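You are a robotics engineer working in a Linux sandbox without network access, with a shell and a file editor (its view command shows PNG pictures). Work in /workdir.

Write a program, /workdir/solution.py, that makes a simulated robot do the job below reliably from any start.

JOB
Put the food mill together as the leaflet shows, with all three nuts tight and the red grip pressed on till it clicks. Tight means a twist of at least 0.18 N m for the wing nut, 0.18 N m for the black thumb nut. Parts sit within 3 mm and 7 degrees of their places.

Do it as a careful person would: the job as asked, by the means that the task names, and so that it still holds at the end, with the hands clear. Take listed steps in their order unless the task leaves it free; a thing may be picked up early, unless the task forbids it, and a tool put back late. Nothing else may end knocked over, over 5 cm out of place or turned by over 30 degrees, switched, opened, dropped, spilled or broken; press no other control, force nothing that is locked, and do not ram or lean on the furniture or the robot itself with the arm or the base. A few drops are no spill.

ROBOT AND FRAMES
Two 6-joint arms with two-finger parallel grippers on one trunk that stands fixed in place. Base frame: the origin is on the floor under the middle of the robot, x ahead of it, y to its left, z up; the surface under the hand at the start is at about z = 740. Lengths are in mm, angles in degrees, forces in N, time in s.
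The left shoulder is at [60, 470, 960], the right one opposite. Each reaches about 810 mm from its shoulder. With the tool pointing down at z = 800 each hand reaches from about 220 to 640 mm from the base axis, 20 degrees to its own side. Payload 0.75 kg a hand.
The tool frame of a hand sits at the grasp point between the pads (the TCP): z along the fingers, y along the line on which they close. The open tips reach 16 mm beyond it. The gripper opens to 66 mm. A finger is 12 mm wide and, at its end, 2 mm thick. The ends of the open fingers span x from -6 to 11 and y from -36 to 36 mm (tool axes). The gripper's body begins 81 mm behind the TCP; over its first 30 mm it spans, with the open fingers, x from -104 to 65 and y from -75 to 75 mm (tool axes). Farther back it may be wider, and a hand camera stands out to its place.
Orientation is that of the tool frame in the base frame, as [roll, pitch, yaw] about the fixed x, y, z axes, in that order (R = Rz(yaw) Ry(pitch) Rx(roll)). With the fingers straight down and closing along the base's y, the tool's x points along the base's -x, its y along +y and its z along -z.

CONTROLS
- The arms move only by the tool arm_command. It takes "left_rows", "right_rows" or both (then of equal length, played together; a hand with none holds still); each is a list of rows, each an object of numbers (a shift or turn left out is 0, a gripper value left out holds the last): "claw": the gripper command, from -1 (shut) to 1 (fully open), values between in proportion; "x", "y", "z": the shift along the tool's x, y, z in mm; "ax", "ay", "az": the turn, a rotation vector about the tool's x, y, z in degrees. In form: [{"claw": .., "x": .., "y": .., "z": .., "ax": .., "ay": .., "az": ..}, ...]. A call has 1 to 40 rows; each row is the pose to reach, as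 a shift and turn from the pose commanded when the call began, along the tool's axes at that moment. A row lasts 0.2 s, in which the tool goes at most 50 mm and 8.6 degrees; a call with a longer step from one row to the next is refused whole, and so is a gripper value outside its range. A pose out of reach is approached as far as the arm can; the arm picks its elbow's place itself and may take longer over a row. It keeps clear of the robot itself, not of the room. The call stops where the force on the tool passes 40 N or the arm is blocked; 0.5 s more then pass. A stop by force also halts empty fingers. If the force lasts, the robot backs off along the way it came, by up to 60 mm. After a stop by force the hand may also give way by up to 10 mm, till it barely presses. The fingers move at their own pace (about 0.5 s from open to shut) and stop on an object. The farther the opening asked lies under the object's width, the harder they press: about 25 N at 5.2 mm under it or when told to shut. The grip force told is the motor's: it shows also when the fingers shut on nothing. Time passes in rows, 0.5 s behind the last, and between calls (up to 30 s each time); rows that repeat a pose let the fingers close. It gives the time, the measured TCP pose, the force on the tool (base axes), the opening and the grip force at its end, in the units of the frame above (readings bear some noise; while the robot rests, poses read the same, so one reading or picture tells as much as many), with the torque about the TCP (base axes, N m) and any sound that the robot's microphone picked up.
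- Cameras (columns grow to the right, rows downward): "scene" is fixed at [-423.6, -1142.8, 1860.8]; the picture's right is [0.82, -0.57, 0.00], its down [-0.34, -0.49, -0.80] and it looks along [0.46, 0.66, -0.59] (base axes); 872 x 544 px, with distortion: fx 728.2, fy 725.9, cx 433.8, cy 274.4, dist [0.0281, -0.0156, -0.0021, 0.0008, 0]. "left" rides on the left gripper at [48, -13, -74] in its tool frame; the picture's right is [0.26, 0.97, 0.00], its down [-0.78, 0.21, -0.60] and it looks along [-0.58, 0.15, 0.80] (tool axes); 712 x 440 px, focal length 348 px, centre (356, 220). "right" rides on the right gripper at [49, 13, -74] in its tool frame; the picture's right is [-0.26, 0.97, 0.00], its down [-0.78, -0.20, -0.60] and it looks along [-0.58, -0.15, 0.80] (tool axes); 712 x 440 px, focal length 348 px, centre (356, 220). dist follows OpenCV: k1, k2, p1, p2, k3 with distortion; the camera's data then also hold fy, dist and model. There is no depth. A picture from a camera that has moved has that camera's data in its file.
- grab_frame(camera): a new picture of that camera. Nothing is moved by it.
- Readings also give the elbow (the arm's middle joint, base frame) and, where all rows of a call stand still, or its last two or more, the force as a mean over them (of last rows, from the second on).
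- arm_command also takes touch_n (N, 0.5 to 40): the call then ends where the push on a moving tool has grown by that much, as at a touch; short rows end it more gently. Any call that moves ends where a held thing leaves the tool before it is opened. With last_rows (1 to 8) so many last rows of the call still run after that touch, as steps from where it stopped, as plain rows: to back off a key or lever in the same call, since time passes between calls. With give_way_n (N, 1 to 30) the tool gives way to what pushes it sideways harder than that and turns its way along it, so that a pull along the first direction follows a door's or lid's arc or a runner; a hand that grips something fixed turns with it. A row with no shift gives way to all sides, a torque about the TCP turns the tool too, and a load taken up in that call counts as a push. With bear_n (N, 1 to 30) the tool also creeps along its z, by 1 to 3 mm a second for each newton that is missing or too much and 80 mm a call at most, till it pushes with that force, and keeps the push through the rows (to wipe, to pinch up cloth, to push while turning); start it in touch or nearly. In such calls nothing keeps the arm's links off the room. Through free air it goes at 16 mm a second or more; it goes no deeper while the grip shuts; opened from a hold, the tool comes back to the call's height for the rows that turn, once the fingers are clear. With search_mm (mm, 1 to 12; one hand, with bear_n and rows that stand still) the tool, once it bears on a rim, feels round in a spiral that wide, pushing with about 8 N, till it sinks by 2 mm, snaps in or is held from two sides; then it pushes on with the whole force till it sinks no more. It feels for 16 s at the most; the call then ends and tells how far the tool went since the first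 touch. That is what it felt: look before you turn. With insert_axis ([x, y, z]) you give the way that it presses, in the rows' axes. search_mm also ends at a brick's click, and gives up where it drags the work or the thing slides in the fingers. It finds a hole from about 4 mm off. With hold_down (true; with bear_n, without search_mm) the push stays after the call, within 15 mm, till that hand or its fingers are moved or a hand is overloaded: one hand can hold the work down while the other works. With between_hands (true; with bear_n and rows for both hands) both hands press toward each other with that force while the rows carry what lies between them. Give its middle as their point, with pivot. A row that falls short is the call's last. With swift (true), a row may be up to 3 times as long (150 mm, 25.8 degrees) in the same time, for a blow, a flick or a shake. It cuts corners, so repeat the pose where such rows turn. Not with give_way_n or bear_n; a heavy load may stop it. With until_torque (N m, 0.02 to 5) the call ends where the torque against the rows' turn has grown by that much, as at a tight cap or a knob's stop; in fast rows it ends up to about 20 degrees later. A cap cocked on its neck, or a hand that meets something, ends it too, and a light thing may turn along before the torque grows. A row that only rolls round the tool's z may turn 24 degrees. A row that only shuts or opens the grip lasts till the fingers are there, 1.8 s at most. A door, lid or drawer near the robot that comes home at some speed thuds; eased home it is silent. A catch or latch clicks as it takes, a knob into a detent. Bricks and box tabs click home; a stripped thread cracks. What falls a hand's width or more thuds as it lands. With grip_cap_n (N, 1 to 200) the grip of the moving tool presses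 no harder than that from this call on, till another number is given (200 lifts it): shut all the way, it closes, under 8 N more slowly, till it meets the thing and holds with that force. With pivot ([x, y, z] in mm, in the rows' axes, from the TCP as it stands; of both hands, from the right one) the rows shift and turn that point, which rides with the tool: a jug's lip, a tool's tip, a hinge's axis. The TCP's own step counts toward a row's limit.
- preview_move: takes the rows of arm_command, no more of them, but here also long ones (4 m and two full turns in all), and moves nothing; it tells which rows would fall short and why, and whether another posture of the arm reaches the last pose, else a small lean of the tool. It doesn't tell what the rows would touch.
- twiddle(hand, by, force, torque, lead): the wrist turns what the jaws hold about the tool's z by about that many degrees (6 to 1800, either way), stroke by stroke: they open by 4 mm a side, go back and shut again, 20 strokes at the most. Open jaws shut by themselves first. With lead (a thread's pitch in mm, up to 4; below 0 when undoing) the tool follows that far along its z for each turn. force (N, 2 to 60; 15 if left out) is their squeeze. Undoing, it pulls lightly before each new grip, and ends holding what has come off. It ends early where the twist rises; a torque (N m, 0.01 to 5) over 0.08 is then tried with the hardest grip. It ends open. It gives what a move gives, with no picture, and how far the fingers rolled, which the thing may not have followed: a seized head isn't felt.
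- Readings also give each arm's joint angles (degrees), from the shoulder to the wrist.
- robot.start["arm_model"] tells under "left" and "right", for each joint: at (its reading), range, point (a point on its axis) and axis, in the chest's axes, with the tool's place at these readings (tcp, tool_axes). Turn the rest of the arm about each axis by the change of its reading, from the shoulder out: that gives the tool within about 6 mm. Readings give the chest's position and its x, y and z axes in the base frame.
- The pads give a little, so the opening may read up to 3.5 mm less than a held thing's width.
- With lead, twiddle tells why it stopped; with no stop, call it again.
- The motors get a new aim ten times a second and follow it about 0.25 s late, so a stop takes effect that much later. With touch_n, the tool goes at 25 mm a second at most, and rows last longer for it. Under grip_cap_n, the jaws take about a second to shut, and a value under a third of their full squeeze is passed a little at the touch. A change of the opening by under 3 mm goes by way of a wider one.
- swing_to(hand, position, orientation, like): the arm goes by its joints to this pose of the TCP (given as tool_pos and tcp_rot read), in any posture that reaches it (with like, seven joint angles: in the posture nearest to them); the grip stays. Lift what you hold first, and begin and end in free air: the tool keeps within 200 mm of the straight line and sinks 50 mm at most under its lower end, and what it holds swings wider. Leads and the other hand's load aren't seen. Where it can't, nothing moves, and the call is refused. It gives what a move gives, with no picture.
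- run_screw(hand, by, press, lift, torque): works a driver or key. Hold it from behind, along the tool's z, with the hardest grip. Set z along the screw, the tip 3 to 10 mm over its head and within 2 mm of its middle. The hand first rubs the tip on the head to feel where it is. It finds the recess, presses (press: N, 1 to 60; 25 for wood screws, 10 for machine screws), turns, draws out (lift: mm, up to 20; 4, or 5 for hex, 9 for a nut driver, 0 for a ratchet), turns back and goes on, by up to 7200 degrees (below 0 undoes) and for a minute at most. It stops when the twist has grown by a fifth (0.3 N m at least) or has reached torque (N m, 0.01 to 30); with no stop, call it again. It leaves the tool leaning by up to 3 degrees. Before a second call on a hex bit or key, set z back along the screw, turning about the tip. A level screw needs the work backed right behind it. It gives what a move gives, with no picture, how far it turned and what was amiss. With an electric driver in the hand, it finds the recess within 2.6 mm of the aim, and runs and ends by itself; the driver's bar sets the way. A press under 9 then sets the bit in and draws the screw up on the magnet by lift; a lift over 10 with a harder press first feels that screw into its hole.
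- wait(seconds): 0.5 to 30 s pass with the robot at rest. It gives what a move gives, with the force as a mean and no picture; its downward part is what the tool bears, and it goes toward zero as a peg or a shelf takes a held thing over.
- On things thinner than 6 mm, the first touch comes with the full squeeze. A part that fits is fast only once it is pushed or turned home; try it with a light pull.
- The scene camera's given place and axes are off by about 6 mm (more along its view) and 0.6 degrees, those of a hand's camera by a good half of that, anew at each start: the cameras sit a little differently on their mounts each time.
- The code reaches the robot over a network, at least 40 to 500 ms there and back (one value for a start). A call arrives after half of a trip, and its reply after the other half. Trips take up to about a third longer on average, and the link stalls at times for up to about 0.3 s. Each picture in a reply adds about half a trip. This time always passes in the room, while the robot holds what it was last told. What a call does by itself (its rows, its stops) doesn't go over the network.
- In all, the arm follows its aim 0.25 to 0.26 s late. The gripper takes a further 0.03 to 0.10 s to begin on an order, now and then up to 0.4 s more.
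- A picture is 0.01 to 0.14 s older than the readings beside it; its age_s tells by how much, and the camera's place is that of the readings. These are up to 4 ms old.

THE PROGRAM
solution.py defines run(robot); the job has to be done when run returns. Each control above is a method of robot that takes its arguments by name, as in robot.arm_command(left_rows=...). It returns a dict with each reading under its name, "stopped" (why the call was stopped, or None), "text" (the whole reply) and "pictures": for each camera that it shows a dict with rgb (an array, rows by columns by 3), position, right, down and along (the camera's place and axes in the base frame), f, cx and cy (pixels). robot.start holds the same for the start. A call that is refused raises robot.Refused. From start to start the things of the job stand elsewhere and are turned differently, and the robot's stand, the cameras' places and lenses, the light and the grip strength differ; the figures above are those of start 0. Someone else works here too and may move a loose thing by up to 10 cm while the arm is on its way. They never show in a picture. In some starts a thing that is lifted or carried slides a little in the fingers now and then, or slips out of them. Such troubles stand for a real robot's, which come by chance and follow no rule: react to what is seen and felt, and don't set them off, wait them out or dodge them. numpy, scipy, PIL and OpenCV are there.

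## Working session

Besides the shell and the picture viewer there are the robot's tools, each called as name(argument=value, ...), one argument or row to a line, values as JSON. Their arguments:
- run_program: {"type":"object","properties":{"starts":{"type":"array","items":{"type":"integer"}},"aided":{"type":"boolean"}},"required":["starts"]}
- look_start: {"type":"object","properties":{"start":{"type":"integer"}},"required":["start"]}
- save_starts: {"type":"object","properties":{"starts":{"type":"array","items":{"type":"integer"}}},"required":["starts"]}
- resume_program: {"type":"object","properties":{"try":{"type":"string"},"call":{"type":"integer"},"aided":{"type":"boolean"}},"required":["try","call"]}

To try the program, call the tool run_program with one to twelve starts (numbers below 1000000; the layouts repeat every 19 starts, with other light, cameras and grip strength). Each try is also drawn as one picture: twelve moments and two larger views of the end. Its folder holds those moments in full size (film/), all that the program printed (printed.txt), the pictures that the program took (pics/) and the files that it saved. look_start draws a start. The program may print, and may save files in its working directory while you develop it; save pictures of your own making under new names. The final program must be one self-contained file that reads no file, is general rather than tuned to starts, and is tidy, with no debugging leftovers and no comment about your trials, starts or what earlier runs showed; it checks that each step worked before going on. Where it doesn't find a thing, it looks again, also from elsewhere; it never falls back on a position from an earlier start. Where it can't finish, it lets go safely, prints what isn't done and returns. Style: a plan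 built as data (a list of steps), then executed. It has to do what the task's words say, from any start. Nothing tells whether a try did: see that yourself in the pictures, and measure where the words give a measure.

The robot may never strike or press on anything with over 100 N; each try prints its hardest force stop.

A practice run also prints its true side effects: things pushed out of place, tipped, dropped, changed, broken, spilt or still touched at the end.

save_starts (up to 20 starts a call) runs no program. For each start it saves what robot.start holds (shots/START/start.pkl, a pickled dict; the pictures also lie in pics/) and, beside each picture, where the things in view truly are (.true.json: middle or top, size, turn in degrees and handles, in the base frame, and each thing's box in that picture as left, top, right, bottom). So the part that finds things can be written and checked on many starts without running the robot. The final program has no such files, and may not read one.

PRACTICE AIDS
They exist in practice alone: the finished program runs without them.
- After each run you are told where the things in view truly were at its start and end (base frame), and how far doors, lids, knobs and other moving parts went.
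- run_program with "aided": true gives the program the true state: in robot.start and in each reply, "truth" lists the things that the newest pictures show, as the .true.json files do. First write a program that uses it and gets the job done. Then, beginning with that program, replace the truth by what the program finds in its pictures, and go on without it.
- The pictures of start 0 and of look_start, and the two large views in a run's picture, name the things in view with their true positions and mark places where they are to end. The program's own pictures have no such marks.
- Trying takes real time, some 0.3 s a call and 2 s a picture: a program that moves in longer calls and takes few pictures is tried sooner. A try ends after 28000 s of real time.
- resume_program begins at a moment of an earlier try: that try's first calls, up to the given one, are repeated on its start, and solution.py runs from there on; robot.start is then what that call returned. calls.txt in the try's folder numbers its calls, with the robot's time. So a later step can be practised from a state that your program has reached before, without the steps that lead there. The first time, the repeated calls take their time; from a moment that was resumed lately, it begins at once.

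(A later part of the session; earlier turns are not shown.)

```bash
cd /workdir && cat src/g_bench.py src/h_plan.py
```

```text
# ---------------------------------------------------------------- moving about and looking

# x, y, z, yaw and pitch of the left hand; the right one mirrors them.
HIGH_VIEWS = [(290, 380, 1060, -5, -5), (420, 340, 1050, -20, -5), (520, 420, 1020, -5, 5), (440, 440, 1030, -95, 0),
              (430, 230, 1030, -85, 0), (430, 130, 1010, -35, 15), (300, 220, 1010, -105, -5), (520, 250, 1000, -175, -8)]
LOW_VIEWS = [(330, 300, 935, 65, 20), (570, 290, 935, -30, 20), (300, 110, 935, -70, 10), (450, 470, 935, -130, 20)]
PARTS = {"disc": "disc", "paddle": "paddle", "bar": "bar", "crank": "crank", "grip": "grip", "sleeve": "sleeve",
         "thumb nut": "thumb nut", "first wing nut": "wing nut", "second wing nut": "wing nut"}
CLEAR = 15.0


def steady(path):
    return allowed(np.array(path[-1])) and abs(np.diff(path, axis=0)).max(initial=0) < 0.4


class Bench:
    """The two arms, and what is known of the things on the table."""

    def __init__(self, robot):
        self.link = Link(robot)
        self.arms = [Arm(self.link, name) for name in SIDES]
        kinds = {"left board": "board", "right board": "board", "peg": "peg", "leaflet": "leaflet", "hopper": "hopper", **PARTS}
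        self.things = {name: Thing(name, kind) for name, kind in kinds.items()}
        self.hopper, self.top = self.things["hopper"], None
        self.random, self.failures = np.random.default_rng(0), 0

    def other(self, arm):
        return self.arms[arm is self.arms[0]]

    def nearest(self, point):
        return min(self.arms, key=lambda arm: np.linalg.norm(point - shoulder(arm.side)))

    def scenery(self, *but):
        return scenery(self.things.values(), but)

    def boards(self):
        return scenery(thing for thing in self.things.values() if thing.kind == "board")

    def loose(self):
        return [self.things[name] for name in PARTS if not self.things[name].fitted]

    def obstacles(self, *but):
        return [(ROOM, np.eye(4))] + self.scenery(*but)

    def whim(self, count):
        """Small random costs, so that after a failure things are tried another way."""
        return self.random.uniform(0, min(self.failures, 3), count)

    def route(self, arm, goal, opening):
        """Joint paths that lead up, across and down to the goal, no higher than is needed."""
        ends, other = (arm.tool(), goal), self.other(arm)
        fixed = self.obstacles() + other.bulk(other.tool())
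        openings = arm.opening, opening, opening
        margins = [clearance(arm.bulk(pose, width), fixed, CLEAR + 2) - 2 for pose, width in zip(ends, openings)]
        margins.insert(1, CLEAR)
        levels = [pose[2, 3] for pose in ends]
        outwards = [[Z] + [-pose[:3, 2]] * int(10 < tilt(pose @ DOWN) < 65) for pose in ends]
        for ways in product(*outwards):
            for level in sorted([max(levels), *min(levels) + np.arange(0, 300, 20)]):
                over = [pose if level <= pose[2, 3] else arm.drawn_in(frame(way * (level - pose[2, 3]) / way[2]) @ pose)
                        for pose, way in zip(ends, ways)]
                first, last = arm.line(ends[0], over[0]), arm.line(over[1], goal)
                count = int(abs(last[0] - first[-1]) @ (550, 550, 450, 200, 200, 100) / 20) + 2
                legs = first, list(np.linspace(first[-1], arm.joints_for(over[1]), count)), last
                if all(map(steady, legs)) and all(clearance(arm.bulk(arm.tool_at(joints), openings[k]), fixed, margins[k]) >= margins[k]
                                                  for k in (1, 2, 0) for joints in legs[k][::-1]):
                    return legs
        raise Trouble(f"the {arm.name} hand has no free way")

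    def travel(self, arm, goal, opening=None):
        if arm.adrift:
            arm.anchor()
        up, across, down = self.route(arm, goal, arm.opening if opening is None else opening)
        if len(up) > 1:
            arm.follow(up, 22)
        arm.follow(across, 25 if arm.load else 36, opening)
        if len(down) > 1:
            arm.follow(down, 18)

    def park(self, arm):
        place = frame((270, 480 * arm.side, 1080)) @ DOWN
        if np.linalg.norm(difference(arm.tool(), place) / spread(40, 15)) > 1:
            self.travel(arm, place)
            arm.anchor()

    def go(self, arm, goal, opening=None):
        """Takes a hand to the goal, once the other one is out of the way."""
        self.park(self.other(arm))
        self.travel(arm, goal, opening)

    def survey(self, arm, stations):
        views = []
        for x, y, z, yaw, pitch in stations:
            tool = frame(np.r_[x, y * arm.side, z] + 8 * self.whim(3)) @ pointing(yaw * arm.side, pitch)
            if allowed(arm.joints_for(tool)) and clearance(hand(tool, FULL_OPENING), self.obstacles(), 20) >= 20:
                self.go(arm, tool, FULL_OPENING)
                views.append(arm.look())
        return views

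    def views_of(self, point, radius, *but):
        """Close views from two sides of what lies within radius of the point."""
        arm = self.nearest(point)
        arm = self.other(arm) if arm.load else arm
        azimuth, fixed, views = heading(point - shoulder(arm.side)), self.obstacles(), []
        cover = [item for item in self.scenery(*but) if item[0] is not SHAPES["board"]]
        for side in (-1, 1) if arm.side * arm.joints()[5] > 0 else (1, -1):
            choices = np.array(list(product(range(20, 160, 20), range(0, 60, 12), 55 + 0.7 * radius + np.array([0, 30, 70, 130]))))
            tools = np.array([frame(point) @ pointing(azimuth, pitch) @ turn(Z, side * roll) @ shift(x=0.4 * back - 18, z=-back)
                              for roll, pitch, back in choices])
            costs = arm.strain(tools) + abs(choices - (60, 0, 0)) @ (1 / 40, 1 / 30, 1 / 30) + self.whim(len(tools))
            around = point + grid(0.3 * radius, 0.3 * radius)
            for tool in tools[cheapest(costs, len(costs))]:
                if (clearance(hand(tool, FULL_OPENING), fixed, CLEAR + 3) >= CLEAR + 3
                        and hidden(around, (tool @ arm.mount())[:3, 3], cover).mean() < 0.3):
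                    self.go(arm, tool, FULL_OPENING)
                    views.append(arm.look())
                    break
        if not views:
            raise Trouble("no camera gets a free view")
        return views

    def find_loose(self, views):
        """Checks the loose parts that these views show, and finds those that are missing."""
        boards, standing = self.boards(), scenery(self.things.values(), but=self.loose())
        odds, seen = clutter(views, boards, standing[len(boards):])
        if self.top is None:
            self.top = table_top(seen & (odds < 0.3), self.things["leaflet"].pose)
        marked = cv2.morphologyEx(np.uint8((odds > 0.5) & self.top), cv2.MORPH_OPEN, np.ones((2, 2))) > 0
        for part in self.loose():
            near = showing(views, part.middle, 4, standing[len(boards):]) if part.pose is not None else []
            if len(near) > 2:
                fit = align(near, part.shape, part.pose, LYING, 2, self.scenery(part))
                part.pose, part.last_seen = fit.pose if fit.share > 0.3 else None, part.middle
        for part in self.loose():
            if part.pose is None and all(arm.load is not part for arm in self.arms):
                fit = find_part(views, part.kind, marked & ~grown(footprint(scenery(self.loose())), 1), boards,
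                                self.scenery()[len(boards):])
                part.pose = fit and fit.pose

    def search(self, part):
        """Looks over the table for a part that is not where it was."""
        first, views = self.arms[0] if part.last_seen is None else self.nearest(part.last_seen), []
        for arm in (first, self.other(first)):
            if not arm.load:
                views += self.survey(arm, HIGH_VIEWS + LOW_VIEWS)
                self.refit_hopper(showing(views, self.hopper.pose[:3, 3] + RIM_Z * Z, 4))
                self.find_loose(views)
                if part.pose is not None:
                    return
        raise Trouble(f"the {part.name} is not to be seen")

    def locate(self, part):
        """Measures from close by how a loose part lies, after searching for it if need be."""
        for _ in range(3):
            if part.pose is None:
                self.search(part)
            views, others = self.views_of(part.middle, part.shape.radius, part), self.scenery(part)
            anew = fit_part(views, part.kind, (part.middle + grid(8, CELL))[:, :2], self.boards(), others)
            fit = likeliest([align(views, part.shape, part.pose, LYING, 2.5, others)] + [anew] * (anew is not None))
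            part.pose, part.last_seen = fit.pose if fit.share > FOUND else None, part.middle
            if part.pose is not None:
                return
        raise Trouble(f"the {part.name} is not where it seemed to be")

    def move_mill(self, pose):
        change = pose @ inverse(self.hopper.pose)
        for thing in self.things.values():
            if thing.fitted or thing is self.hopper:
                thing.pose = change @ thing.pose

    def refit_hopper(self, views, held=()):
        """Follows the hopper, and what is in it, to where these views show it."""
        if not views:
            return
        others = self.scenery(self.hopper) + list(held)
        fit = fit_hopper(views, self.hopper.pose, 2.5, others)
        if fit.share < FOUND:
            near, = scan(views, RIM, [stood(self.hopper.pose)], grid(21, 3), 3, 1, held)
            fit = best_fit([fit, fit_hopper(views, near, 2.5, others)])
        if fit.share > 0.3:
            self.move_mill(fit.pose)
        elif fit.length > 300:
            self.seek_hopper()
            raise Trouble("the hopper was not where it had been")

    def seek_hopper(self):
        centre = self.hopper.pose[:3, 3] + RIM_Z * Z
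        fit = find_hopper(self.views_of(centre, 260, *self.things.values()), centre[:2], 130)
        if fit.share > 0.3:
            self.move_mill(fit.pose)

    def refit_on_mill(self, views, part, held=(), turns=0):
        """Follows a fitted part that has a little play, or may have turned by up to `turns` degrees."""
        others, pose = self.scenery(part) + list(held), part.pose
        doubt = spread((0.8, 0.8, 0.3), (0.2, 0.2, 3))
        fits = [align(views, part.shape, pose, doubt, 1.2, others)]
        if turns and KINDS[part.kind].period:
            found = scan(views, part.shape, [pose @ turn(Z, yaw) for yaw in range(-turns, turns, 2)], grid(1, 1), 1.5, 3, others)
            fits += [align(views, part.shape, start, doubt, 1.2, others) for start in found]
        fit = best_fit(fits)
        if fit.share > 0.25:
            part.pose = flush(fit.pose, pose)
        return fit

    def check_grip(self, arm, view):
        """Measures how the load sits in the fingers, in which it may have slid."""
        part, tool, others = arm.load, view.tool, self.scenery()
        if arm.opening < arm.hold.width - 5:
            raise Slipped(f"the {part.name} is gone from the fingers")
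        axes = tool[:3, :3]
        fit = align([view], part.shape, tool @ arm.taken, spread((0.7, 0.3, 0.7), (0.7, 1.5, 0.7)), 1.2, others, axes)
        found = scan([view], part.shape, [tool @ turn(Y, pitch) @ arm.taken for pitch in range(-24, 25, 3)],
                     grid(9, 1.5)[:, [0, 2, 1]] @ axes.T, 1.5, 2, others)
        slid = best_fit([align([view], part.shape, pose, spread((2, 0.3, 2), (1, 4, 1)), 1.5, others, axes) for pose in found])
        if slid.share > max(fit.share + 0.08, 0.3):
            fit, arm.taken = slid, inverse(tool) @ slid.pose
        if fit.share > 0.25:
            arm.grip = inverse(tool) @ fit.pose


def flush(pose, seat):
    """The pose, set square on the plane of the seat."""
    local = inverse(seat) @ pose
    return seat @ shift(*local[:2, 3]) @ turn(Z, heading(local[:3, 0]))


def cheapest(costs, count):
    order = np.argsort(costs)[:count]
    return order[np.isfinite(costs[order])]


# ---------------------------------------------------------------- choosing grasps and places

Grasp = namedtuple("Grasp", "cost hold pose")
Choice = namedtuple("Choice", "cost index opening")
Way = namedtuple("Way", "cost arm hold start grasp opening target release")
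APPROACH, HOVER = 35.0, 7.0


@cache
def grasps(kind):
    """The tool poses, in the part's frame, at which the fingers can shut on it."""
    found, part = [], [(SHAPES[kind], np.eye(4))]
    for rank, hold in enumerate(KINDS[kind].holds):
        for pitch, beyond in product(range(-98, 99, 7), (8, 5, 3, 2, 1)):
            pose = shift(z=hold.height) @ turn(Z, hold.yaw) @ pointing(0, pitch) @ shift(x=-2.5, z=beyond - 16)
            if all(clearance(hand(turn(Z, spin) @ pose, hold.width + 4), part, 1) > 0.7 for spin in (0, 180)):
                found.append(Grasp(rank + min(abs(pitch) / 35, 1.5) ** 2 + 1.2 / beyond, hold, pose))
    return found


def hand_costs(arm, tools, floor, lift):
    """What it costs to have the tool at each of these poses, back along its axis, and higher by lift."""
    costs = np.full(len(tools), np.inf)
    above = np.flatnonzero((tools[:, 2, :3] @ HAND_CORNERS.T).min(1) + tools[:, 2, 3] > floor + 0.6)
    tools = tools[above]
    poses = np.array([tools, tools @ shift(z=-APPROACH), shift(z=lift) @ tools])
    costs[above] = arm.strain(poses.reshape(-1, 4, 4)).reshape(3, -1).max(0) + 1 + tools[:, 2, 2]
    return costs


def roomiest(bench, part, tools, costs, width, lift):
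    """Of these tool poses, the cheapest at which the hand has room to open, shut and back off."""
    grounds = [(ROOM, np.eye(4))] + bench.boards()
    others, best = bench.scenery(part)[len(grounds) - 1:], None
    for index in cheapest(costs, 16):
        tool = tools[index]
        for extra, opening in ((0, width + 16), (0.8, width + 8)):
            if best and best.cost <= costs[index] + extra:
                break
            there = hand(tool, opening) + fingers(tool, width + 2)
            if clearance(there, grounds, 1) < 0.6:
                continue
            gap = clearance(there, others, 6)
            for pose in (tool @ shift(z=-APPROACH / 2), tool @ shift(z=-APPROACH), shift(z=lift / 2) @ tool, shift(z=lift) @ tool):
                gap = clearance(hand(pose, opening), others, gap) if gap > 1.5 else gap
            cost = costs[index] + extra + (6 - gap) / 4
            if gap > 1.5 and not (best and best.cost < cost):
                best = Choice(cost, index, opening)
    return best


def plan(bench, part, targets, extras=0.0, floors=TABLE_Z, lift=15.0):
    """The best way to take a part and bring it to one of the target poses with one hand, or None."""
    starts = [part.pose] + [part.pose @ shift(z=2 * part.shape.middle[2]) @ DOWN] * (part.kind in ("sleeve", "bar"))
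    floor, rough, best = apply(part.pose, part.shape.corners)[:, 2].min() - 2 * BOARD_TOP * (tilt(part.pose) > 3) - 2, [], None
    for arm, start, grasp in product(bench.arms, starts, grasps(part.kind)):
        takes = spins(grasp.hold.step) @ grasp.pose
        costs = grasp.cost + hand_costs(arm, start @ takes, max(floor, TABLE_Z), 15) + bench.whim(len(takes))
        if np.isfinite(costs.min()):
            bound = costs.min() + (hand_costs(arm, targets @ takes[costs.argmin()], floors, lift) + extras).min()
            rough.append((bound, arm, start, grasp.hold, takes, costs))
    for bound, arm, start, hold, takes, costs in sorted(rough, key=lambda entry: entry[0]):
        if bound > (best.cost - 0.5 if best else 50):
            break
        take = roomiest(bench, part, start @ takes, costs, hold.width, 15)
        if take:
            tools = targets @ takes[take.index]
            put = roomiest(bench, part, tools, hand_costs(arm, tools, floors, lift) + extras, hold.width, lift)
            if put and not (best and best.cost < take.cost + put.cost):
                best = Way(take.cost + put.cost, arm, hold, start, takes[take.index], take.opening, targets[put.index], put.opening)
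    return best


SPOTS = np.array([frame((x, y, 0)) for x, y in product(range(275, 640, 25), range(-525, 526, 25))])


def resting_places(bench, part, rest, keep_off=False):
    """Poses, by spot and heading, in which the part may be set down; what each costs; and the ground under each."""
    on_board = footprint(bench.boards())
    level = np.maximum(distance_from(on_board), distance_from(~on_board))
    room = distance_from(~bench.top | keep_off | footprint(bench.scenery(part)[len(bench.boards()):]))
    corners = apply(rest, part.shape.corners)
    middle = apply(rest, part.shape.middle)
    poses = SPOTS[:, None] @ spins(30) @ shift(-middle[0], -middle[1], -corners[:, 2].min()) @ rest
    sample = part.shape.cloud[::len(part.shape.cloud) // 60 + 1]
    points = sample @ poses[..., :3, :3].swapaxes(-1, -2) + poses[..., None, :3, 3]
    floors = np.broadcast_to(TABLE_Z + BOARD_TOP * at_cells(on_board, SPOTS[:, None, :3, 3]), poses.shape[:2])
    poses[..., 2, 3] += floors
    free = at_cells(room, points).min(-1)
    return poses, np.where((at_cells(level, points).min(-1) > 10) & (free > 16), np.clip(50 - free, 0, None) / 20, np.inf), floors


def onward_costs(bench, part, poses, seats, lift):
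    """What it would cost to bring the part to its seat from each of these upright resting poses."""
    best = np.full(poses.shape[:2], np.inf)
    for arm, (_, group) in product(bench.arms, groupby(grasps(part.kind), lambda grasp: grasp.pose[:3, 2].round(3).tolist())):
        grasp = next((grasp for grasp in group if apply(grasp.pose, HAND_CORNERS)[:, 2].min() > 0.7), None)
        if grasp and grasp.hold == KINDS[part.kind].holds[0]:
            tools = seats @ grasp.pose
            end = roomiest(bench, part, tools, hand_costs(arm, tools, TABLE_Z, lift), grasp.hold.width, lift)
            if end:
                costs = hand_costs(arm, (poses @ grasp.pose).reshape(-1, 4, 4), TABLE_Z, 15).reshape(best.shape)
                for places in range(0, 12, max(grasp.hold.step // 30, 1)):
                    best = np.minimum(best, grasp.cost + end.cost + np.roll(costs, places, 1))
    return best


def ways_to_rest(part):
    """How a part may be set down, and at what cost: upright, so that it tips upright, or in another way."""
    yield 0, np.eye(4)
    if part.kind in ("wing nut", "thumb nut", "paddle"):
        yield 2, turn(X, 14)
        yield 3, turn(X, 26)
    for slant, spin in KINDS[part.kind].rests[1:]:
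        yield 5 + slant / 45, turn(X, slant) @ turn(Z, spin)


def plan_relay(bench, part, seats=None, lift=0.0, keep_off=False):
    """The best way to set a part down elsewhere: off the `keep_off` CELLS, or where it is easier to bring to its seat."""
    best, onward = None, 0.0
    for extra, rest in ways_to_rest(part):
        if best and best.cost < extra + 6 or tilt(rest) > max(tilt(part.pose) + (10 if seats is None else -25), 0):
            continue
        poses, costs, floors = resting_places(bench, part, rest, keep_off)
        if seats is not None and not extra:
            onward = onward_costs(bench, part, poses, seats, lift)
        away = np.linalg.norm(poses[..., :2, 3] - part.pose[:2, 3], axis=-1)
        costs = (costs + extra + away / 400 + (onward if seats is None or not extra else onward.min(1, keepdims=True))).ravel()
        good = np.flatnonzero(np.isfinite(costs))
        good = bench.random.permutation(good)[:900]
        way = plan(bench, part, poses.reshape(-1, 4, 4)[good], costs[good], floors.ravel()[good]) if len(good) else None
        best = way if way and not (best and best.cost < way.cost) else best
    return best


FEET = np.array([(85 * x, 85 * y, 0) for x in (-1, 1) for y in (-1, 1)])
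HANDLE = np.linspace((100, 0, 0), (175, 0, 0), 4)


def carried(poses, points):
    return points @ poses[..., :3, :3].swapaxes(-1, -2) + poses[..., None, :3, 3]


def slid(pose, steps):
    """The pose after each of these steps on the table (x, y and degrees)."""
    angles = np.radians(steps[..., 2]) + np.arctan2(pose[1, 0], pose[0, 0])
    poses = np.zeros((*angles.shape, 4, 4)) + stood(pose)
    poses[..., :2, 3] += steps[..., :2]
    poses[..., :2, :2] = np.moveaxis([[np.cos(angles), -np.sin(angles)], [np.sin(angles), np.cos(angles)]], (0, 1), (-2, -1))
    return poses


def upright_strain(arm, points):
    tools = np.zeros((len(points), 4, 4)) + pointing(-40 * arm.side)
    tools[:, :3, 3] = points
    return arm.strain(tools)


def plan_hopper(bench):
    """Where to slide the hopper so that the hands can work on it: the poses on the way, and the parts that lie in it."""
    steps = np.array(list(product(range(-220, 101, 10), range(-120, 121, 10), range(-90, 91, 10))), float)
    goals, moved = slid(bench.hopper.pose, steps), np.hypot(*steps[:, :2].T)
    costs = steps.any(1) * (1.5 + moved / 60 + abs(steps[:, 2]) / 40 + ((moved > 45) | (abs(steps[:, 2]) > 25)))
    for points in carried(goals, np.array([(0, 0, 170), (0, STUD_Y, 165), (0, -STUD_Y, 165)])).swapaxes(0, 1):
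        costs += 1.5 * np.minimum(*(upright_strain(arm, points) for arm in bench.arms))
    bar = bench.things["bar"]
    arm = bench.nearest(bar.middle if bar.pose is not None else bench.hopper.middle)
    costs += np.min([arm.strain(goals @ shift(z=160) @ pointing(yaw, pitch) @ shift(z=-14)) + (pitch / 35) ** 2
                     for yaw in (90, -90) for pitch in range(0, 43, 14)], axis=0).clip(None, 6)
    order = cheapest(costs, 5000)
    paths, costs = slid(bench.hopper.pose, steps[order, None] * np.linspace(0, 1, 13)[:, None]), costs[order]
    feet, moving = carried(paths, FEET), steps[order].any(1)
    room = at_cells(distance_from(~bench.top | footprint(bench.boards())), feet)
    costs[(room < np.minimum(room[:, :1] - 2, 16)).any((1, 2)) | (room[:, -1].min(1) < 16) & moving] = np.inf
    blocked = {}
    for part in bench.loose():
        if part.pose is not None:
            room = distance_from(footprint(scenery([part])))
            tall = apply(part.pose, part.shape.corners)[:, 2].max() > TABLE_Z + 70
            bowl = at_cells(room, paths[..., :3, 3])
            handle = at_cells(room, carried(paths, HANDLE))
            blocked[part] = moving & ((at_cells(room, feet).min((1, 2)) < 18) | (bowl.min(1) < (110 if tall else 75))
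                                      | (bowl[:, -1] < 118) | (handle[:, 0 if tall else -1:].min((1, 2)) < 24))
            costs += 2.5 * blocked[part]
    if not np.isfinite(costs).any():
        raise Trouble("there is no place for the hopper within reach")
    best = (costs + moving * bench.whim(len(costs)) / 2).argmin()
    return paths[best] if moving[best] else None, [part for part in blocked if blocked[part][best]]


def plan_drag(bench, path):
    """The arm, and its grasp on the rim, that slide the hopper along the path."""
    options = []
    for arm, angle, flip in product(bench.arms, (30, 45, 60, 120, 135, 150, 180, 210, 225, 240, 300, 315, 330), (90, -90)):
        grasp = turn(Z, angle) @ shift(x=91, z=105) @ turn(Y, 33) @ pointing(flip)
        tools = np.vstack([path[:1] @ grasp @ shift(z=-50), path @ grasp, path[-1:] @ grasp @ shift(z=-50)])
        cost = arm.strain(tools).max() + bench.whim(1)[0]
        if np.isfinite(cost) and steady([arm.joints_for(tool) for tool in tools]):
            options.append((cost, arm, grasp, tools))
    for _, arm, grasp, tools in sorted(options, key=lambda option: option[0]):
        if all(clearance(hand(tool, 40), bench.obstacles(bench.hopper), 10) >= 10 for tool in tools):
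            return arm, grasp
    raise Trouble("no hand gets at the hopper's rim")


def plan_post(bench, arm, turning):
    """A pose of the shut hand in the way of the crank, clear of the other hand as it turns at `turning`."""
    choices = np.array(list(product(range(0, 360, 10), range(-60, 61, 15), (78, 70), (0, 180))))
    tools = np.array([stood(bench.hopper.pose) @ turn(Z, angle) @ shift(x=54, z=136) @ pointing(180 + skew, pitch)
                      @ turn(Z, flip) @ shift(x=-2.5, z=-16) for angle, skew, pitch, flip in choices])
    costs = (np.maximum(arm.strain(tools), arm.strain(shift(z=60) @ tools)) + (choices[:, 1] / 50) ** 2
             + (78 - choices[:, 2]) / 10 + choices[:, 3] / 180 + bench.whim(len(tools)))
    for tool in tools[cheapest(costs, 400)]:
        if (clearance(hand(tool, 0), [(TURNING_HAND, turning)], 8) >= 8
                and all(clearance(hand(shift(z=z) @ tool, 0), bench.obstacles(), 6) >= 6 for z in (0, 20, 40))):
            return tool
    raise Trouble("no hand can hold the crank back")
```

```bash
cd /workdir && cat src/i_job.py; cat dev/off.py dev/load.py dev/boot.py dev/parts.py dev/layouts.py
```

```text
# ---------------------------------------------------------------- handling a part

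def back_off(arm, mm=APPROACH):
    arm.glide(arm.drawn_in(arm.tool() @ shift(z=-mm)))


def take(bench, part, way):
    """Grips a part and lifts it clear."""
    arm, part.pose = way.arm, way.start
    bench.go(arm, part.pose @ way.grasp @ shift(z=-APPROACH), way.opening)
    fit = align([arm.look()], part.shape, part.pose, spread((1, 1, 0.3), (0.5, 0.5, 1.5)), 1.5, bench.scenery(part))
    if fit.share > 0.3:
        part.pose = fit.pose
    elif fit.length > 150:
        raise Trouble(f"the {part.name} has moved")
    tool = part.pose @ way.grasp
    arm.glide(tool, 6)
    arm.settle(16 * Z, apply(tool, 16 * Z), 1.2, 1.2)
    arm.set_fingers(0)
    if not -4.5 < arm.opening - way.hold.width < 2:
        arm.set_fingers(way.opening)
        raise Trouble(f"the fingers did not shut on the {part.name} as they should")
    held = shift(z=way.hold.height)
    planned = inverse(way.grasp) @ held
    off = difference(inverse(arm.tool()) @ part.pose @ held, planned)
    arm.grip = arm.taken = nudged(planned, off * (1, 0, 1, 0, 1, 0)) @ inverse(held)
    arm.load, arm.hold, part.pose = part, way.hold, None
    arm.glide(arm.drawn_in(shift(z=15) @ arm.tool()), 6)
    bench.check_grip(arm, arm.look())


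def let_go(arm, opening):
    arm.relax()
    arm.load.pose, arm.load = arm.tool() @ arm.grip, None
    arm.set_fingers(opening)
    back_off(arm)


def set_down(bench, arm, target, opening):
    bench.go(arm, shift(z=20) @ target @ inverse(arm.grip))
    bench.check_grip(arm, arm.look())
    tool = target @ inverse(arm.grip)
    if clearance(hand(tool, opening), bench.obstacles(), 0) < -3:
        tool = target @ inverse(arm.taken)
    arm.glide(shift(z=-1) @ tool, 5)
    let_go(arm, opening)


def relay(bench, part, way):
    if way is None:
        raise Trouble(f"no hand can take the {part.name} as it lies")
    take(bench, part, way)
    set_down(bench, way.arm, way.target, way.release)


def lay_aside(bench, arm):
    """Sets the load down on a free spot, in the best way that the grip allows."""
    part, width = arm.load, arm.hold.width
    for _, rest in ways_to_rest(part):
        poses, costs, floors = resting_places(bench, part, rest)
        poses = poses.reshape(-1, 4, 4)
        tools = poses @ inverse(arm.grip)
        costs = costs.ravel() + hand_costs(arm, tools, floors.ravel() - 3, 20) + np.linalg.norm(tools[:, :3, 3] - arm.tool()[:3, 3], axis=1) / 200
        choice = roomiest(bench, part, shift(z=3) @ tools, costs + bench.whim(len(costs)), width, 20)
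        if choice:
            return set_down(bench, arm, poses[choice.index], choice.opening)
    raise Trouble(f"there is nowhere to lay the {part.name}")


def recover(bench, trouble):
    """Brings both hands clear and empty after something has gone wrong."""
    for arm in bench.arms:
        if arm.load and (isinstance(trouble, Slipped) or arm.opening < arm.hold.width - 5):
            arm.load.last_seen, arm.load = arm.tool()[:3, 3], None
        if arm.load:
            arm.glide(arm.drawn_in(shift(z=20) @ arm.tool()), 6)
            lay_aside(bench, arm)
        elif clearance(arm.bulk(arm.tool()), bench.obstacles(), 12) < 12:
            arm.set_fingers(min(arm.opening + 16, FULL_OPENING) if arm.read("grip_force") > 5 and arm.opening > 1.5 else None)
            back_off(arm)


def lower(arm, seat, height):
    """Lowers the load on to its seat from that height, feeling round where it catches."""
    def tool(offset, z):
        return seat @ offset @ shift(z=z) @ inverse(arm.grip)

    def reached():
        return (inverse(seat) @ arm.tool() @ arm.grip)[2, 3]

    offset = np.eye(4)
    while height > -2:
        height = max(height - 9, -2.5)
        arm.glide(tool(offset, height), 4)
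        caught = reached()
        if caught < max(height + 3, 1.5):
            continue
        for k in range(1, 15):
            angle, radius = 2.4 * k, 0.8 * k ** 0.5
            offset = shift(radius * np.cos(angle), radius * np.sin(angle)) @ turn(Z, np.sin(1.3 * k) * k * 30 / arm.load.shape.radius)
            arm.glide(tool(offset, caught - 4), 3)
            if reached() < caught - 2:
                break
        else:
            return caught
        height = reached()
    return reached()


def press(bench, arm, heard):
    """Presses the load on, a little harder each time, till it clicks."""
    for _ in range(9):
        if any(word in sound for sound in bench.link.sounds[heard:] for word in ("snap", "click")):
            return
        arm.play([backward(arm.side, shift(z=-1.3) @ forward(arm.side, arm.aim)[0])])
    raise Trouble(f"the {arm.load.name} did not click")


def insert(bench, way, base, seat, depth, clicks):
    """Carries the load over its seat, which is given in the frame of base, and lowers it home."""
    arm, heard = way.arm, len(bench.link.sounds)

    def tool(height):
        return base.pose @ seat @ shift(z=height) @ inverse(arm.grip)

    for height in (max(depth + 35, TABLE_Z + RIM_Z + 25 - way.target[2, 3]), depth + HOVER):
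        bench.go(arm, arm.drawn_in(tool(height)) if height > depth + HOVER else tool(height))
        view = arm.look()
        bench.check_grip(arm, view)
        held = [(arm.load.shape, view.tool @ arm.grip)]
        bench.refit_hopper([view], held)
        if base is not bench.hopper:
            bench.refit_on_mill([view], base, held)
    if not allowed(arm.joints_for(tool(0))) or clearance(hand(tool(0), arm.opening), bench.obstacles(), 0) < -1.5:
        raise Trouble(f"the {arm.load.name} has slid too far in the fingers")
    arm.glide(tool(depth + 4), 4)
    arm.settle(arm.grip[:3, 3], apply(base.pose @ seat, (depth + 4) * Z))
    short = lower(arm, base.pose @ seat, depth + 4)
    if short > (6 if clicks else 3):
        arm.glide(tool(depth + HOVER), 6)
        raise Trouble(f"the {arm.load.name} caught {short:.0f} mm short of its seat")
    if clicks:
        press(bench, arm, heard)
    let_go(arm, way.release)


def inspect(bench, part, seat, views):
    """How the part sits, in the frame of its seat; None if it is not there."""
    others, doubt = bench.scenery(part), spread((1.5, 1.5, 3), (3, 3, 5))
    start = flush(part.pose, seat)
    yaws = range(-12, 13, 4) if KINDS[part.kind].period else [0]
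    found = scan(views, part.shape, [start @ turn(Z, yaw) for yaw in yaws], grid(3, 1.5, np.arange(-6, 15, 1.5)), 1.5, 2, others)
    fits = [align(views, part.shape, pose, doubt, 1.5, others) for pose in [start] + found]
    fit = fits[0] if fits[0].share > best_fit(fits).share - 0.03 else best_fit(fits)
    return inverse(seat) @ fit.pose if fit.share > 0.3 else None


def look_at_mill(bench, point, radius):
    mill = [thing for thing in bench.things.values() if thing.fitted]
    views = bench.views_of(point, radius, *mill, *bench.loose())
    bench.refit_hopper(views)
    return views


# ---------------------------------------------------------------- the steps

def look_round(bench):
    """Calibrates the arms on the boards and the hopper, and finds everything."""
    boards, high = [bench.things[f"{arm.name} board"] for arm in bench.arms], []
    for thing in bench.things.values():
        thing.pose = None
    for arm, board in zip(bench.arms, boards):
        arm.errors[:] = 0
        views = bench.survey(arm, HIGH_VIEWS)
        fit_mount(arm, views)
        high += views
    for arm, board in zip(bench.arms, boards):
        board.pose = guess_board([view for view in high if view.arm is arm][:4], arm.side)
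    calibrate(bench.arms, high, boards, (50, 50, 40, 30, 20, 14, 10, 6), by_colour=True)
    if min(calibrate(bench.arms, high, boards, (5, 4, 3, 2, 1.5))) < FOUND:
        raise Trouble("the boards were not made out")
    bench.hopper.pose = find_hopper(showing(high, np.array([480, 50, TABLE_Z + RIM_Z]), 8), (480, 50), 240).pose
    bench.things["leaflet"].pose = find_leaflet(high, scenery([bench.hopper])).pose
    views = high + [view for arm in bench.arms[::-1] for view in bench.survey(arm, LOW_VIEWS)]
    calibrate(bench.arms, views, boards + [bench.hopper], (5, 3, 2))
    bench.refit_hopper(showing(views, bench.hopper.pose[:3, 3] + RIM_Z * Z, 6))
    if min(calibrate(bench.arms, views, boards + [bench.hopper], (3, 2, 1.5, 1.2, 1.2))) < FOUND:
        raise Trouble("the hopper was not made out")
    bench.find_loose(views)
    pegs = [board.pose @ turn(Z, yaw) @ shift(*PEG) for board in boards for yaw in (0, 180)]
    peg = best_fit([align(showing(views, pose[:3, 3], 5), SHAPES["peg"], pose, spread(0.3, 0.1), 0.5, scenery(bench.loose())) for pose in pegs])
    bench.things["peg"].pose = peg.pose if peg.share > 0.3 else None


def stand_hopper(bench):
    """Slides the hopper to where the hands can turn its nuts, if it does not stand there."""
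    for _ in range(8):
        path, in_the_way = plan_hopper(bench)
        if path is None:
            return
        if in_the_way:
            part = in_the_way[0]
            bench.locate(part)
            relay(bench, part, plan_relay(bench, part, keep_off=grown(footprint([(bench.hopper.shape, pose) for pose in path]), 4)))
            continue
        arm, grasp = plan_drag(bench, path)
        bench.go(arm, path[0] @ grasp @ shift(z=-50), 40)
        bench.refit_hopper([arm.look()])
        if np.linalg.norm(bench.hopper.pose[:3, 3] - path[0, :3, 3]) > 8:
            continue
        arm.glide(bench.hopper.pose @ grasp, 8)
        arm.set_fingers(0)
        if not 0.8 < arm.opening < 8:
            raise Trouble("the fingers missed the hopper's rim")
        try:
            arm.follow([arm.joints_for(pose @ grasp) for pose in path], 6)
        finally:
            bench.move_mill(stood(arm.tool() @ inverse(grasp)))
        arm.relax()
        arm.set_fingers(40)
        back_off(arm, 50)
        look_at_mill(bench, bench.hopper.pose[:3, 3] + RIM_Z * Z, 160)
    raise Trouble("the hopper did not come to its place")


def put_on(bench, part, base, seat, depth, step=15, play=2.0, clicks=False):
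    """Fits a part on to base. It slides on by `depth`, in any heading that is a multiple of `step`."""
    part, base = bench.things[part], bench.things[base]
    for _ in range(4):
        bench.locate(part)
        seats = base.pose @ seat @ spins(step)
        way = plan(bench, part, seats, lift=depth + HOVER)
        detour = plan_relay(bench, part, seats, depth + HOVER) if way is None or way.cost > 7 else None
        if way and not (detour and detour.cost + 2 < way.cost):
            break
        relay(bench, part, detour)
    else:
        raise Trouble(f"the {part.name} could not be brought into a good grip")
    take(bench, part, way)
    insert(bench, way, base, inverse(base.pose) @ way.target, depth, clicks)
    views = look_at_mill(bench, part.middle, max(part.shape.radius, 70))
    sits = inspect(bench, part, base.pose @ seat, views)
    if sits is None:
        part.pose, part.last_seen = None, part.middle
        raise Trouble(f"the {part.name} is not to be seen in its place")
    part.pose = base.pose @ seat @ sits
    if np.hypot(*sits[:2, 3]) > 2.5 or sits[2, 3] > play or tilt(sits) > 2.5 * play:
        raise Trouble(f"the {part.name} does not sit in its place")
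    part.pose, part.fitted = flush(part.pose, base.pose @ seat), True
    if bench.things["paddle"].fitted and not bench.things["crank"].fitted:
        bench.refit_on_mill(views, bench.things["paddle"], turns=20)


def screw_down(arm, nut, torque):
    """Turns a nut stroke by stroke till it resists with that torque. The open fingers stand round it."""
    period, width = KINDS[nut.kind].period, KINDS[nut.kind].holds[0].width
    stroke = period or 280
    top, idle, near, best, stalled = arm.tool()[2, 3], [0.04], False, 0.0, 0

    def wrist():
        return -arm.side * np.degrees(arm.joints()[5])

    for count in range(int(11 * 360 / stroke)):
        arm.set_fingers(0)
        if not -4.5 < arm.opening - width < 3:
            raise Trouble(f"the fingers did not shut on the {nut.name} as they should")
        while wrist() < stroke / 2 - 6:
            if near:
                arm.roll(5)
                arm.play([arm.aim] * 2)
                twist = arm.read("wrist_torque")[2] - np.median(idle)
                best, stalled = (twist, 0) if twist > best + 0.015 else (best, stalled + 1)
                if best > torque + 0.1 or stalled > 8 and best > torque + 0.05:
                    return
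                near = stalled < 9 or twist > 0.07
            else:
                sunk = top - arm.tool()[2, 3]
                feed = np.clip(min(count * stroke / 360, NUT_RUN) - sunk, -0.5, 1.0)
                if arm.roll(stroke / 2 - wrist(), feed, 15, until_torque=0.08):
                    idle.append(arm.read("wrist_torque")[2])
                    break
                near, best, stalled = True, 0.0, 0
                arm.relax()
        arm.set_fingers(NUT_OPENING)
        arm.roll(-stroke)
    raise Trouble(f"the {nut.name} does not get tight")


def tighten(bench, nut, base, seat, torque, holding_crank=False):
    """Screws a nut that sits on its thread down to its seat on base."""
    nut, base = bench.things[nut], bench.things[base]
    if bench.failures:
        bench.refit_on_mill(look_at_mill(bench, nut.middle, 70), nut, turns=90)
    arm = min(bench.arms, key=lambda arm: upright_strain(arm, [nut.pose[:3, 3] + 40 * Z])[0])
    other, period = bench.other(arm), KINDS[nut.kind].period

    def tool():
        tools = frame(nut.pose[:3, 3] + 18 * Z) @ turn(Z, heading(nut.pose[:3, 0])) @ spins(period or 10) @ DOWN
        wrists = -arm.side * np.degrees(backward(arm.side, tools)[:, 5] - arm.errors[5])
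        return tools[abs(wrapped(wrists + (75 if period else 140))).argmin()]

    if holding_crank:
        post = plan_post(bench, other, tool())
        bench.go(other, shift(z=40) @ post, 0)
        other.glide(post, 6)
        other.settle(16 * Z, apply(post, 16 * Z), 1.5)
        other.relax()
    else:
        bench.park(other)
    bench.travel(arm, arm.drawn_in(tool() @ shift(z=-APPROACH)), NUT_OPENING)
    view = arm.look()
    bench.refit_hopper([view], other.bulk(other.tool()))
    bench.refit_on_mill([view], nut)
    arm.glide(tool(), 6)
    arm.settle(16 * Z, apply(tool(), 16 * Z), 0.7, 1)
    arm.relax()
    screw_down(arm, nut, torque)
    nut.pose = flush(nut.pose, base.pose @ seat)
    arm.relax()
    arm.set_fingers(NUT_OPENING)
    back_off(arm)
    if holding_crank:
        bench.park(arm)
        other.glide(shift(z=40) @ other.tool())
    views = look_at_mill(bench, nut.middle, 90)
    bench.refit_on_mill(views, bench.things["crank"] if holding_crank else nut, turns=180)
    sits = inspect(bench, nut, base.pose @ seat, views)
    if sits is None or sits[2, 3] > 2:
        nut.pose = nut.pose @ shift(z=3)
        raise Trouble(f"the {nut.name} is not down on its seat")


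def stand_clear(bench):
    for arm in sorted(bench.arms, key=lambda arm: -arm.tool()[2, 3]):
        bench.park(arm)


# ---------------------------------------------------------------- the plan

Step = namedtuple("Step", "title action arguments")
PEG, NUT_RUN, NUT_OPENING, ATTEMPTS = (30.4, 75.4, BOARD_TOP), 5.5, 44.0, 6

PLAN = [
    Step("find the parts", look_round, {}),
    Step("stand the hopper within reach", stand_hopper, {}),
    Step("lay the disc in the hopper", put_on, dict(part="disc", base="hopper", seat=shift(z=LEDGE_Z), depth=8)),
    Step("set the paddle on the disc", put_on, dict(part="paddle", base="disc", seat=shift(z=3.2), depth=16)),
    Step("slip the sleeve on the shaft", put_on, dict(part="sleeve", base="paddle", seat=shift(z=22.3), depth=80)),
    Step("lay the bar over shaft and studs", put_on,
         dict(part="bar", base="hopper", seat=shift(z=RIM_Z) @ turn(Z, 90), depth=37, step=180)),
    Step("start the first wing nut", put_on,
         dict(part="first wing nut", base="hopper", seat=shift(y=-STUD_Y, z=126), depth=6, play=3.5)),
    Step("tighten the first wing nut", tighten,
         dict(nut="first wing nut", base="hopper", seat=shift(y=-STUD_Y, z=120), torque=0.18)),
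    Step("start the second wing nut", put_on,
         dict(part="second wing nut", base="hopper", seat=shift(y=STUD_Y, z=126), depth=6, play=3.5)),
    Step("tighten the second wing nut", tighten,
         dict(nut="second wing nut", base="hopper", seat=shift(y=STUD_Y, z=120), torque=0.18)),
    Step("set the crank on the square", put_on, dict(part="crank", base="paddle", seat=shift(z=77), depth=25, step=90)),
    Step("start the thumb nut", put_on, dict(part="thumb nut", base="crank", seat=shift(z=19), depth=6, play=3.5)),
    Step("tighten the thumb nut", tighten,
         dict(nut="thumb nut", base="crank", seat=shift(z=14.2), torque=0.18, holding_crank=True)),
    Step("press the grip on", put_on, dict(part="grip", base="crank", seat=shift(x=CRANK_ARM, z=8.3), depth=16, clicks=True)),
    Step("take the hands away", stand_clear, {}),
]


def carry_out(bench, step):
    """Tries a step till it has worked; whether it has."""
    for bench.failures in range(ATTEMPTS):
        try:
            step.action(bench, **step.arguments)
            return True
        except Trouble as trouble:
            print(f"{step.title}: {trouble}")
            for _ in range(3):
                try:
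                    recover(bench, trouble)
                    break
                except Trouble as further:
                    print(f"while getting clear: {further}")
                    trouble = further
    return False


def run(robot):
    bench = Bench(robot)
    for number, step in enumerate(PLAN):
        if not carry_out(bench, step):
            carry_out(bench, PLAN[-1])
            print("Not done: " + "; ".join(step.title for step in PLAN[number:-1]))
            return
    print("The food mill is put together.")
from load import *
import time
KS=[1,2,3,4,5,6,7,8,9,10,11,12,13,14,17,18]
class FakeRobot: pass
def replay(k):
    st,out,tr=pickle.load(open(f'/workdir/data/survey{k}.pkl','rb'))
    rb=FakeRobot(); rb.start=st; link=Link(rb); arms={h:Arm(link,h) for h in SIDES}; views=[]
    for h,pic,r in out: link.reading=r; views.append(View(pic,arms[h]))
    T=[]
    for t in tr:
        if not any(o['name']==t['name'] and np.linalg.norm(np.subtract(o['centre'],t['centre']))<3 for o in T): T.append(t)
    return arms,views,T
def cached(k):
    arms,views,T=replay(k); E,B,S=pickle.load(open(f'/tmp/cal{k}.pkl','rb'))[:3]
    for a,e in zip(arms.values(),E): a.errors=e
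    for v,s in zip(views,S): v.slack=s; v.place()
    return arms,views,T,B
def par(fn,ks):
    import multiprocessing as mp
    cv2.setNumThreads(1)
    with mp.get_context('fork').Pool(2) as p: return p.map(fn,ks,1)
import glob,sys
sys.path.insert(0,'/workdir/dev')
SRC=''.join(open(f).read() for f in sorted(glob.glob('/workdir/src/*.py')))
open('/tmp/mill.py','w').write(SRC); sys.path.insert(0,'/tmp')
from mill import *
import pickle
from sheet import sheet
np.set_printoptions(precision=2,suppress=True,linewidth=170)
def draw(v,items,scale=1,crop=None,gamma=1,others=(),in_hand=False,cloud=False):
    im=cv2.resize((255*(v.rgb/255.)**gamma).astype(np.uint8),None,fx=scale,fy=scale,interpolation=cv2.INTER_CUBIC)
    for i,(sh,p) in enumerate(items):
        u=v.project(apply(p,sh.cloud)) if cloud else v.outline(sh,p,items[:i]+items[i+1:]+list(others),not in_hand).pixels
        for x,y in ((u+.5)*scale-.5).clip(-50,5000): cv2.circle(im,(int(x*4),int(y*4)),2,(0,255,0),-1,cv2.LINE_AA,2)
    return im if crop is None else im[crop[1]*scale:crop[3]*scale,crop[0]*scale:crop[2]*scale]
def eul(T): return Rotation.from_matrix(T[:3,:3]).as_euler('xyz',degrees=True)
from off import *
def boot(k):
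    t0=time.time(); arms,views,T=replay(k); A=list(arms.values())
    boards=[]
    for a in A:
        vs=[v for v in views if v.arm is a]; fit_mount(a,vs)
        boards.append(Thing(a.name+' board','board',guess_board(vs[:4],a.side)))
    high=[v for v in views if v.tool[2,3]>975]
    calibrate(A,high,boards,(50,50,40,30,20,14,10,6),True); calibrate(A,high,boards,(5,4,3,2,1.5)); calibrate(A,views,boards,(5,3,2,1.5,1.2))
    t1=time.time()
    hp=find_hopper(showing(views,np.array([480,50,850.]),10),(480,50),240).pose; hop=Thing('hopper','hopper',hp); t2=time.time()
    sc=calibrate(A,views,boards+[hop],(4,3,2,1.5,1.2,1.2))
    lf,tl,_=find_leaflet(high,scenery([hop])); t3=time.time()
    pickle.dump(([a.errors for a in A],[b.pose for b in boards]+[hop.pose,lf],[v.slack for v in views]),open(f'/tmp/cal{k}.pkl','wb'))
    h=[t for t in T if 'hopper' in t['name']][0]; tb=sorted([t for t in T if 'board' in t['name']],key=lambda t:-t['centre'][1])
    names=[t['name'] for t in T]
    dup={n:names.count(n) for n in names if names.count(n)>(2 if n in('wing nut','blue drying board') else 1)}
    return f"{k:2d} {np.array(list(sc.values()))} leaf {tl:.2f} hop {apply(hop.pose,(39,0,0))[:2]-h['centre'][:2]} {wrapped(heading(hop.pose[:3,0])-h['yaw']-90):.1f} boards {[ (b.pose[:2,3]-t['centre'][:2]).round(1).tolist()+[round(float(wrapped(heading(b.pose[:3,0])-t['yaw'],90)),1)] for b,t in zip(boards,tb)]} t {t1-t0:.0f} {t2-t1:.0f} {t3-t2:.0f} {dup}"
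if __name__=='__main__': print('\n'.join(par(boot,KS)))
from off import *
NM={'disc':'disc','paddle':'paddle','bar':'bridge','crank':'mill crank','grip':'grip','sleeve':'sleeve','thumb nut':'thumb','wing nut':'wing'}
def f(k):
    t0=time.time()
    arms,views,T,B=cached(k); it=list(zip([SHAPES[n] for n in('board','board','hopper','leaflet')],B))
    o,seen=clutter(views,it[:2],it[2:])
    m=cv2.morphologyEx(np.uint8(o>.5),cv2.MORPH_OPEN,np.ones((2,2)))>0
    m&=table_top(seen&(o<.3),B[3])
    h=[t for t in T if 'hopper' in t['name']][0]; d=apply(B[2],(39,0,0))[:2]-h['centre'][:2]
    others=it[2:]; out=f'{k:2d}'; found=[]; N=0
    for kind in list(KINDS)+['wing nut']:
        fits=[]; A=KINDS[kind].footprint
        for c in sorted(patches(m,.5*A),key=lambda c:abs(np.log(len(c)*16/A))):
            fits.append(fit_part(views,kind,c,it[:2],others)); N+=1
            if fits[-1] and fits[-1].share>.62: break
        fits=sorted([x for x in fits if x],key=lambda x:-x.share)
        if not fits: out+=f' | {kind[:5]} NONE'; continue
        fit=fits[0]; others=others+[(SHAPES[kind],fit.pose)]; m&=~grown(footprint(SHAPES[kind],fit.pose),1)
        P=apply(fit.pose,SHAPES[kind].corners); c=(P.min(0)+P.max(0))/2
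        t=min([t for t in T if NM[kind] in t['name']],key=lambda t:np.linalg.norm(t['centre']-c),default=None)
        e=np.linalg.norm(c[:2]-d-t['centre'][:2]) if t else -1; dt=tilt(fit.pose)-t['tilt'] if t else 0
        out+=f" | {kind[:3]} {fit.share*100:.0f}/{fits[1].share*100 if len(fits)>1 else 0:.0f}"+(f' e{e:.0f}' if e>7 else '')+(f' t{dt:.0f}' if abs(dt)>4 else '')
        found.append((kind,fit.pose))
    pickle.dump(found,open(f'/tmp/parts{k}.pkl','wb'))
    return out+f' {time.time()-t0:.0f}s {N}'
def g(k): print(f(k),flush=True)
if __name__=='__main__': par(g,[int(a) for a in sys.argv[1:]] or KS)
import json,glob,numpy as np
def layout(k):
    out=[]
    for f in sorted(glob.glob(f'/workdir/shots/{k}/pics/*.true.json')):
        d=json.load(open(f)); d=d if isinstance(d,list) else d.get('things',d)
        for t in d:
            if not any(o['name']==t['name'] and np.linalg.norm(np.subtract(o['centre'],t['centre']))<3 for o in out): out.append(t)
    return out
```

```bash
cd /workdir && ls /tmp/cal*.pkl /tmp/parts*.pkl | wc -l; mkdir -p data/cache && cp /tmp/cal*.pkl /tmp/parts*.pkl data/cache/; ls data; du -sh data runs; df -h /workdir | tail -1; cat dev/sheet.py dev/record.py
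```

```text
32
cache
survey1.pkl
survey10.pkl
survey11.pkl
survey12.pkl
survey13.pkl
survey14.pkl
survey17.pkl
survey18.pkl
survey2.pkl
survey3.pkl
survey4.pkl
survey5.pkl
survey6.pkl
survey7.pkl
survey8.pkl
survey9.pkl
346M	data
560M	runs
/dev/vda        252G  2.4G   79G   3% /
import sys,pickle,cv2,numpy as np
def sheet(ims,cols,name,labels=None):
    h,w=ims[0].shape[:2]; rows=-(-len(ims)//cols); W=np.zeros((rows*h,cols*w,3),np.uint8)
    for i,im in enumerate(ims):
        im=np.ascontiguousarray(im).copy()
        if labels is not None: cv2.putText(im,str(labels[i]),(4,16),0,0.55,(0,255,0),2)
        W[i//cols*h:i//cols*h+im.shape[0],i%cols*w:i%cols*w+im.shape[1]]=im
    cv2.imwrite(name,W[:,:,::-1])
if __name__=='__main__':
    L=pickle.load(open(sys.argv[1],'rb')); idx=eval(sys.argv[2])
    sheet([L[i]['pic']['rgb'] for i in idx],int(sys.argv[3]) if len(sys.argv)>3 else 2,'/tmp/a.png',[f"{i} {L[i]['tag']}" for i in idx])
import sys,os; sys.path.insert(0,'/workdir/dev')
from exp import *
SURVEY=[(290,380,1060,-5,-5),(420,340,1050,-20,-5),(520,420,1020,-5,5),(440,440,1030,-95,0),(430,230,1030,-85,0),(430,130,1010,-35,15),(300,220,1010,-105,-5),(520,250,1000,-175,-8),
(330,300,935,65,20),(570,290,935,-30,20),(300,110,935,-70,10),(450,470,935,-130,20)]
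def run(robot):
    link=CLink(robot); arms={h:Arm(link,h) for h in SIDES}; out=[]; tr=list(robot.start['truth'])
    for a in arms.values(): a.anchor(); go(a,frame((270,a.side*480,1080))@DOWN,pace=40)
    for h,a in arms.items():
        for x,y,z,yaw,p in SURVEY:
            T=frame((x,y*a.side,z))@pointing(yaw*a.side,p)
            if not a.follow(list(np.linspace(a.joints(),a.joints_for(T),6)[1:]),pace=40): print('!!',link.reading['text'][:300])
            r=link.call('grab_frame',camera=h); tr+=r.get('truth',[])
            out.append((h,r['pictures'][h],{k:v for k,v in link.reading.items() if k not in('pictures','truth')}))
        go(a,frame((270,a.side*480,1080))@DOWN,pace=40)
    st=dict(robot.start); st['pictures']={h:{k:v for k,v in st['pictures'][h].items() if k!='rgb'} for h in SIDES}
    pickle.dump((st,out,tr),open('/workdir/data/survey%s.pkl'%os.getcwd().split('start')[-1],'wb'))
```

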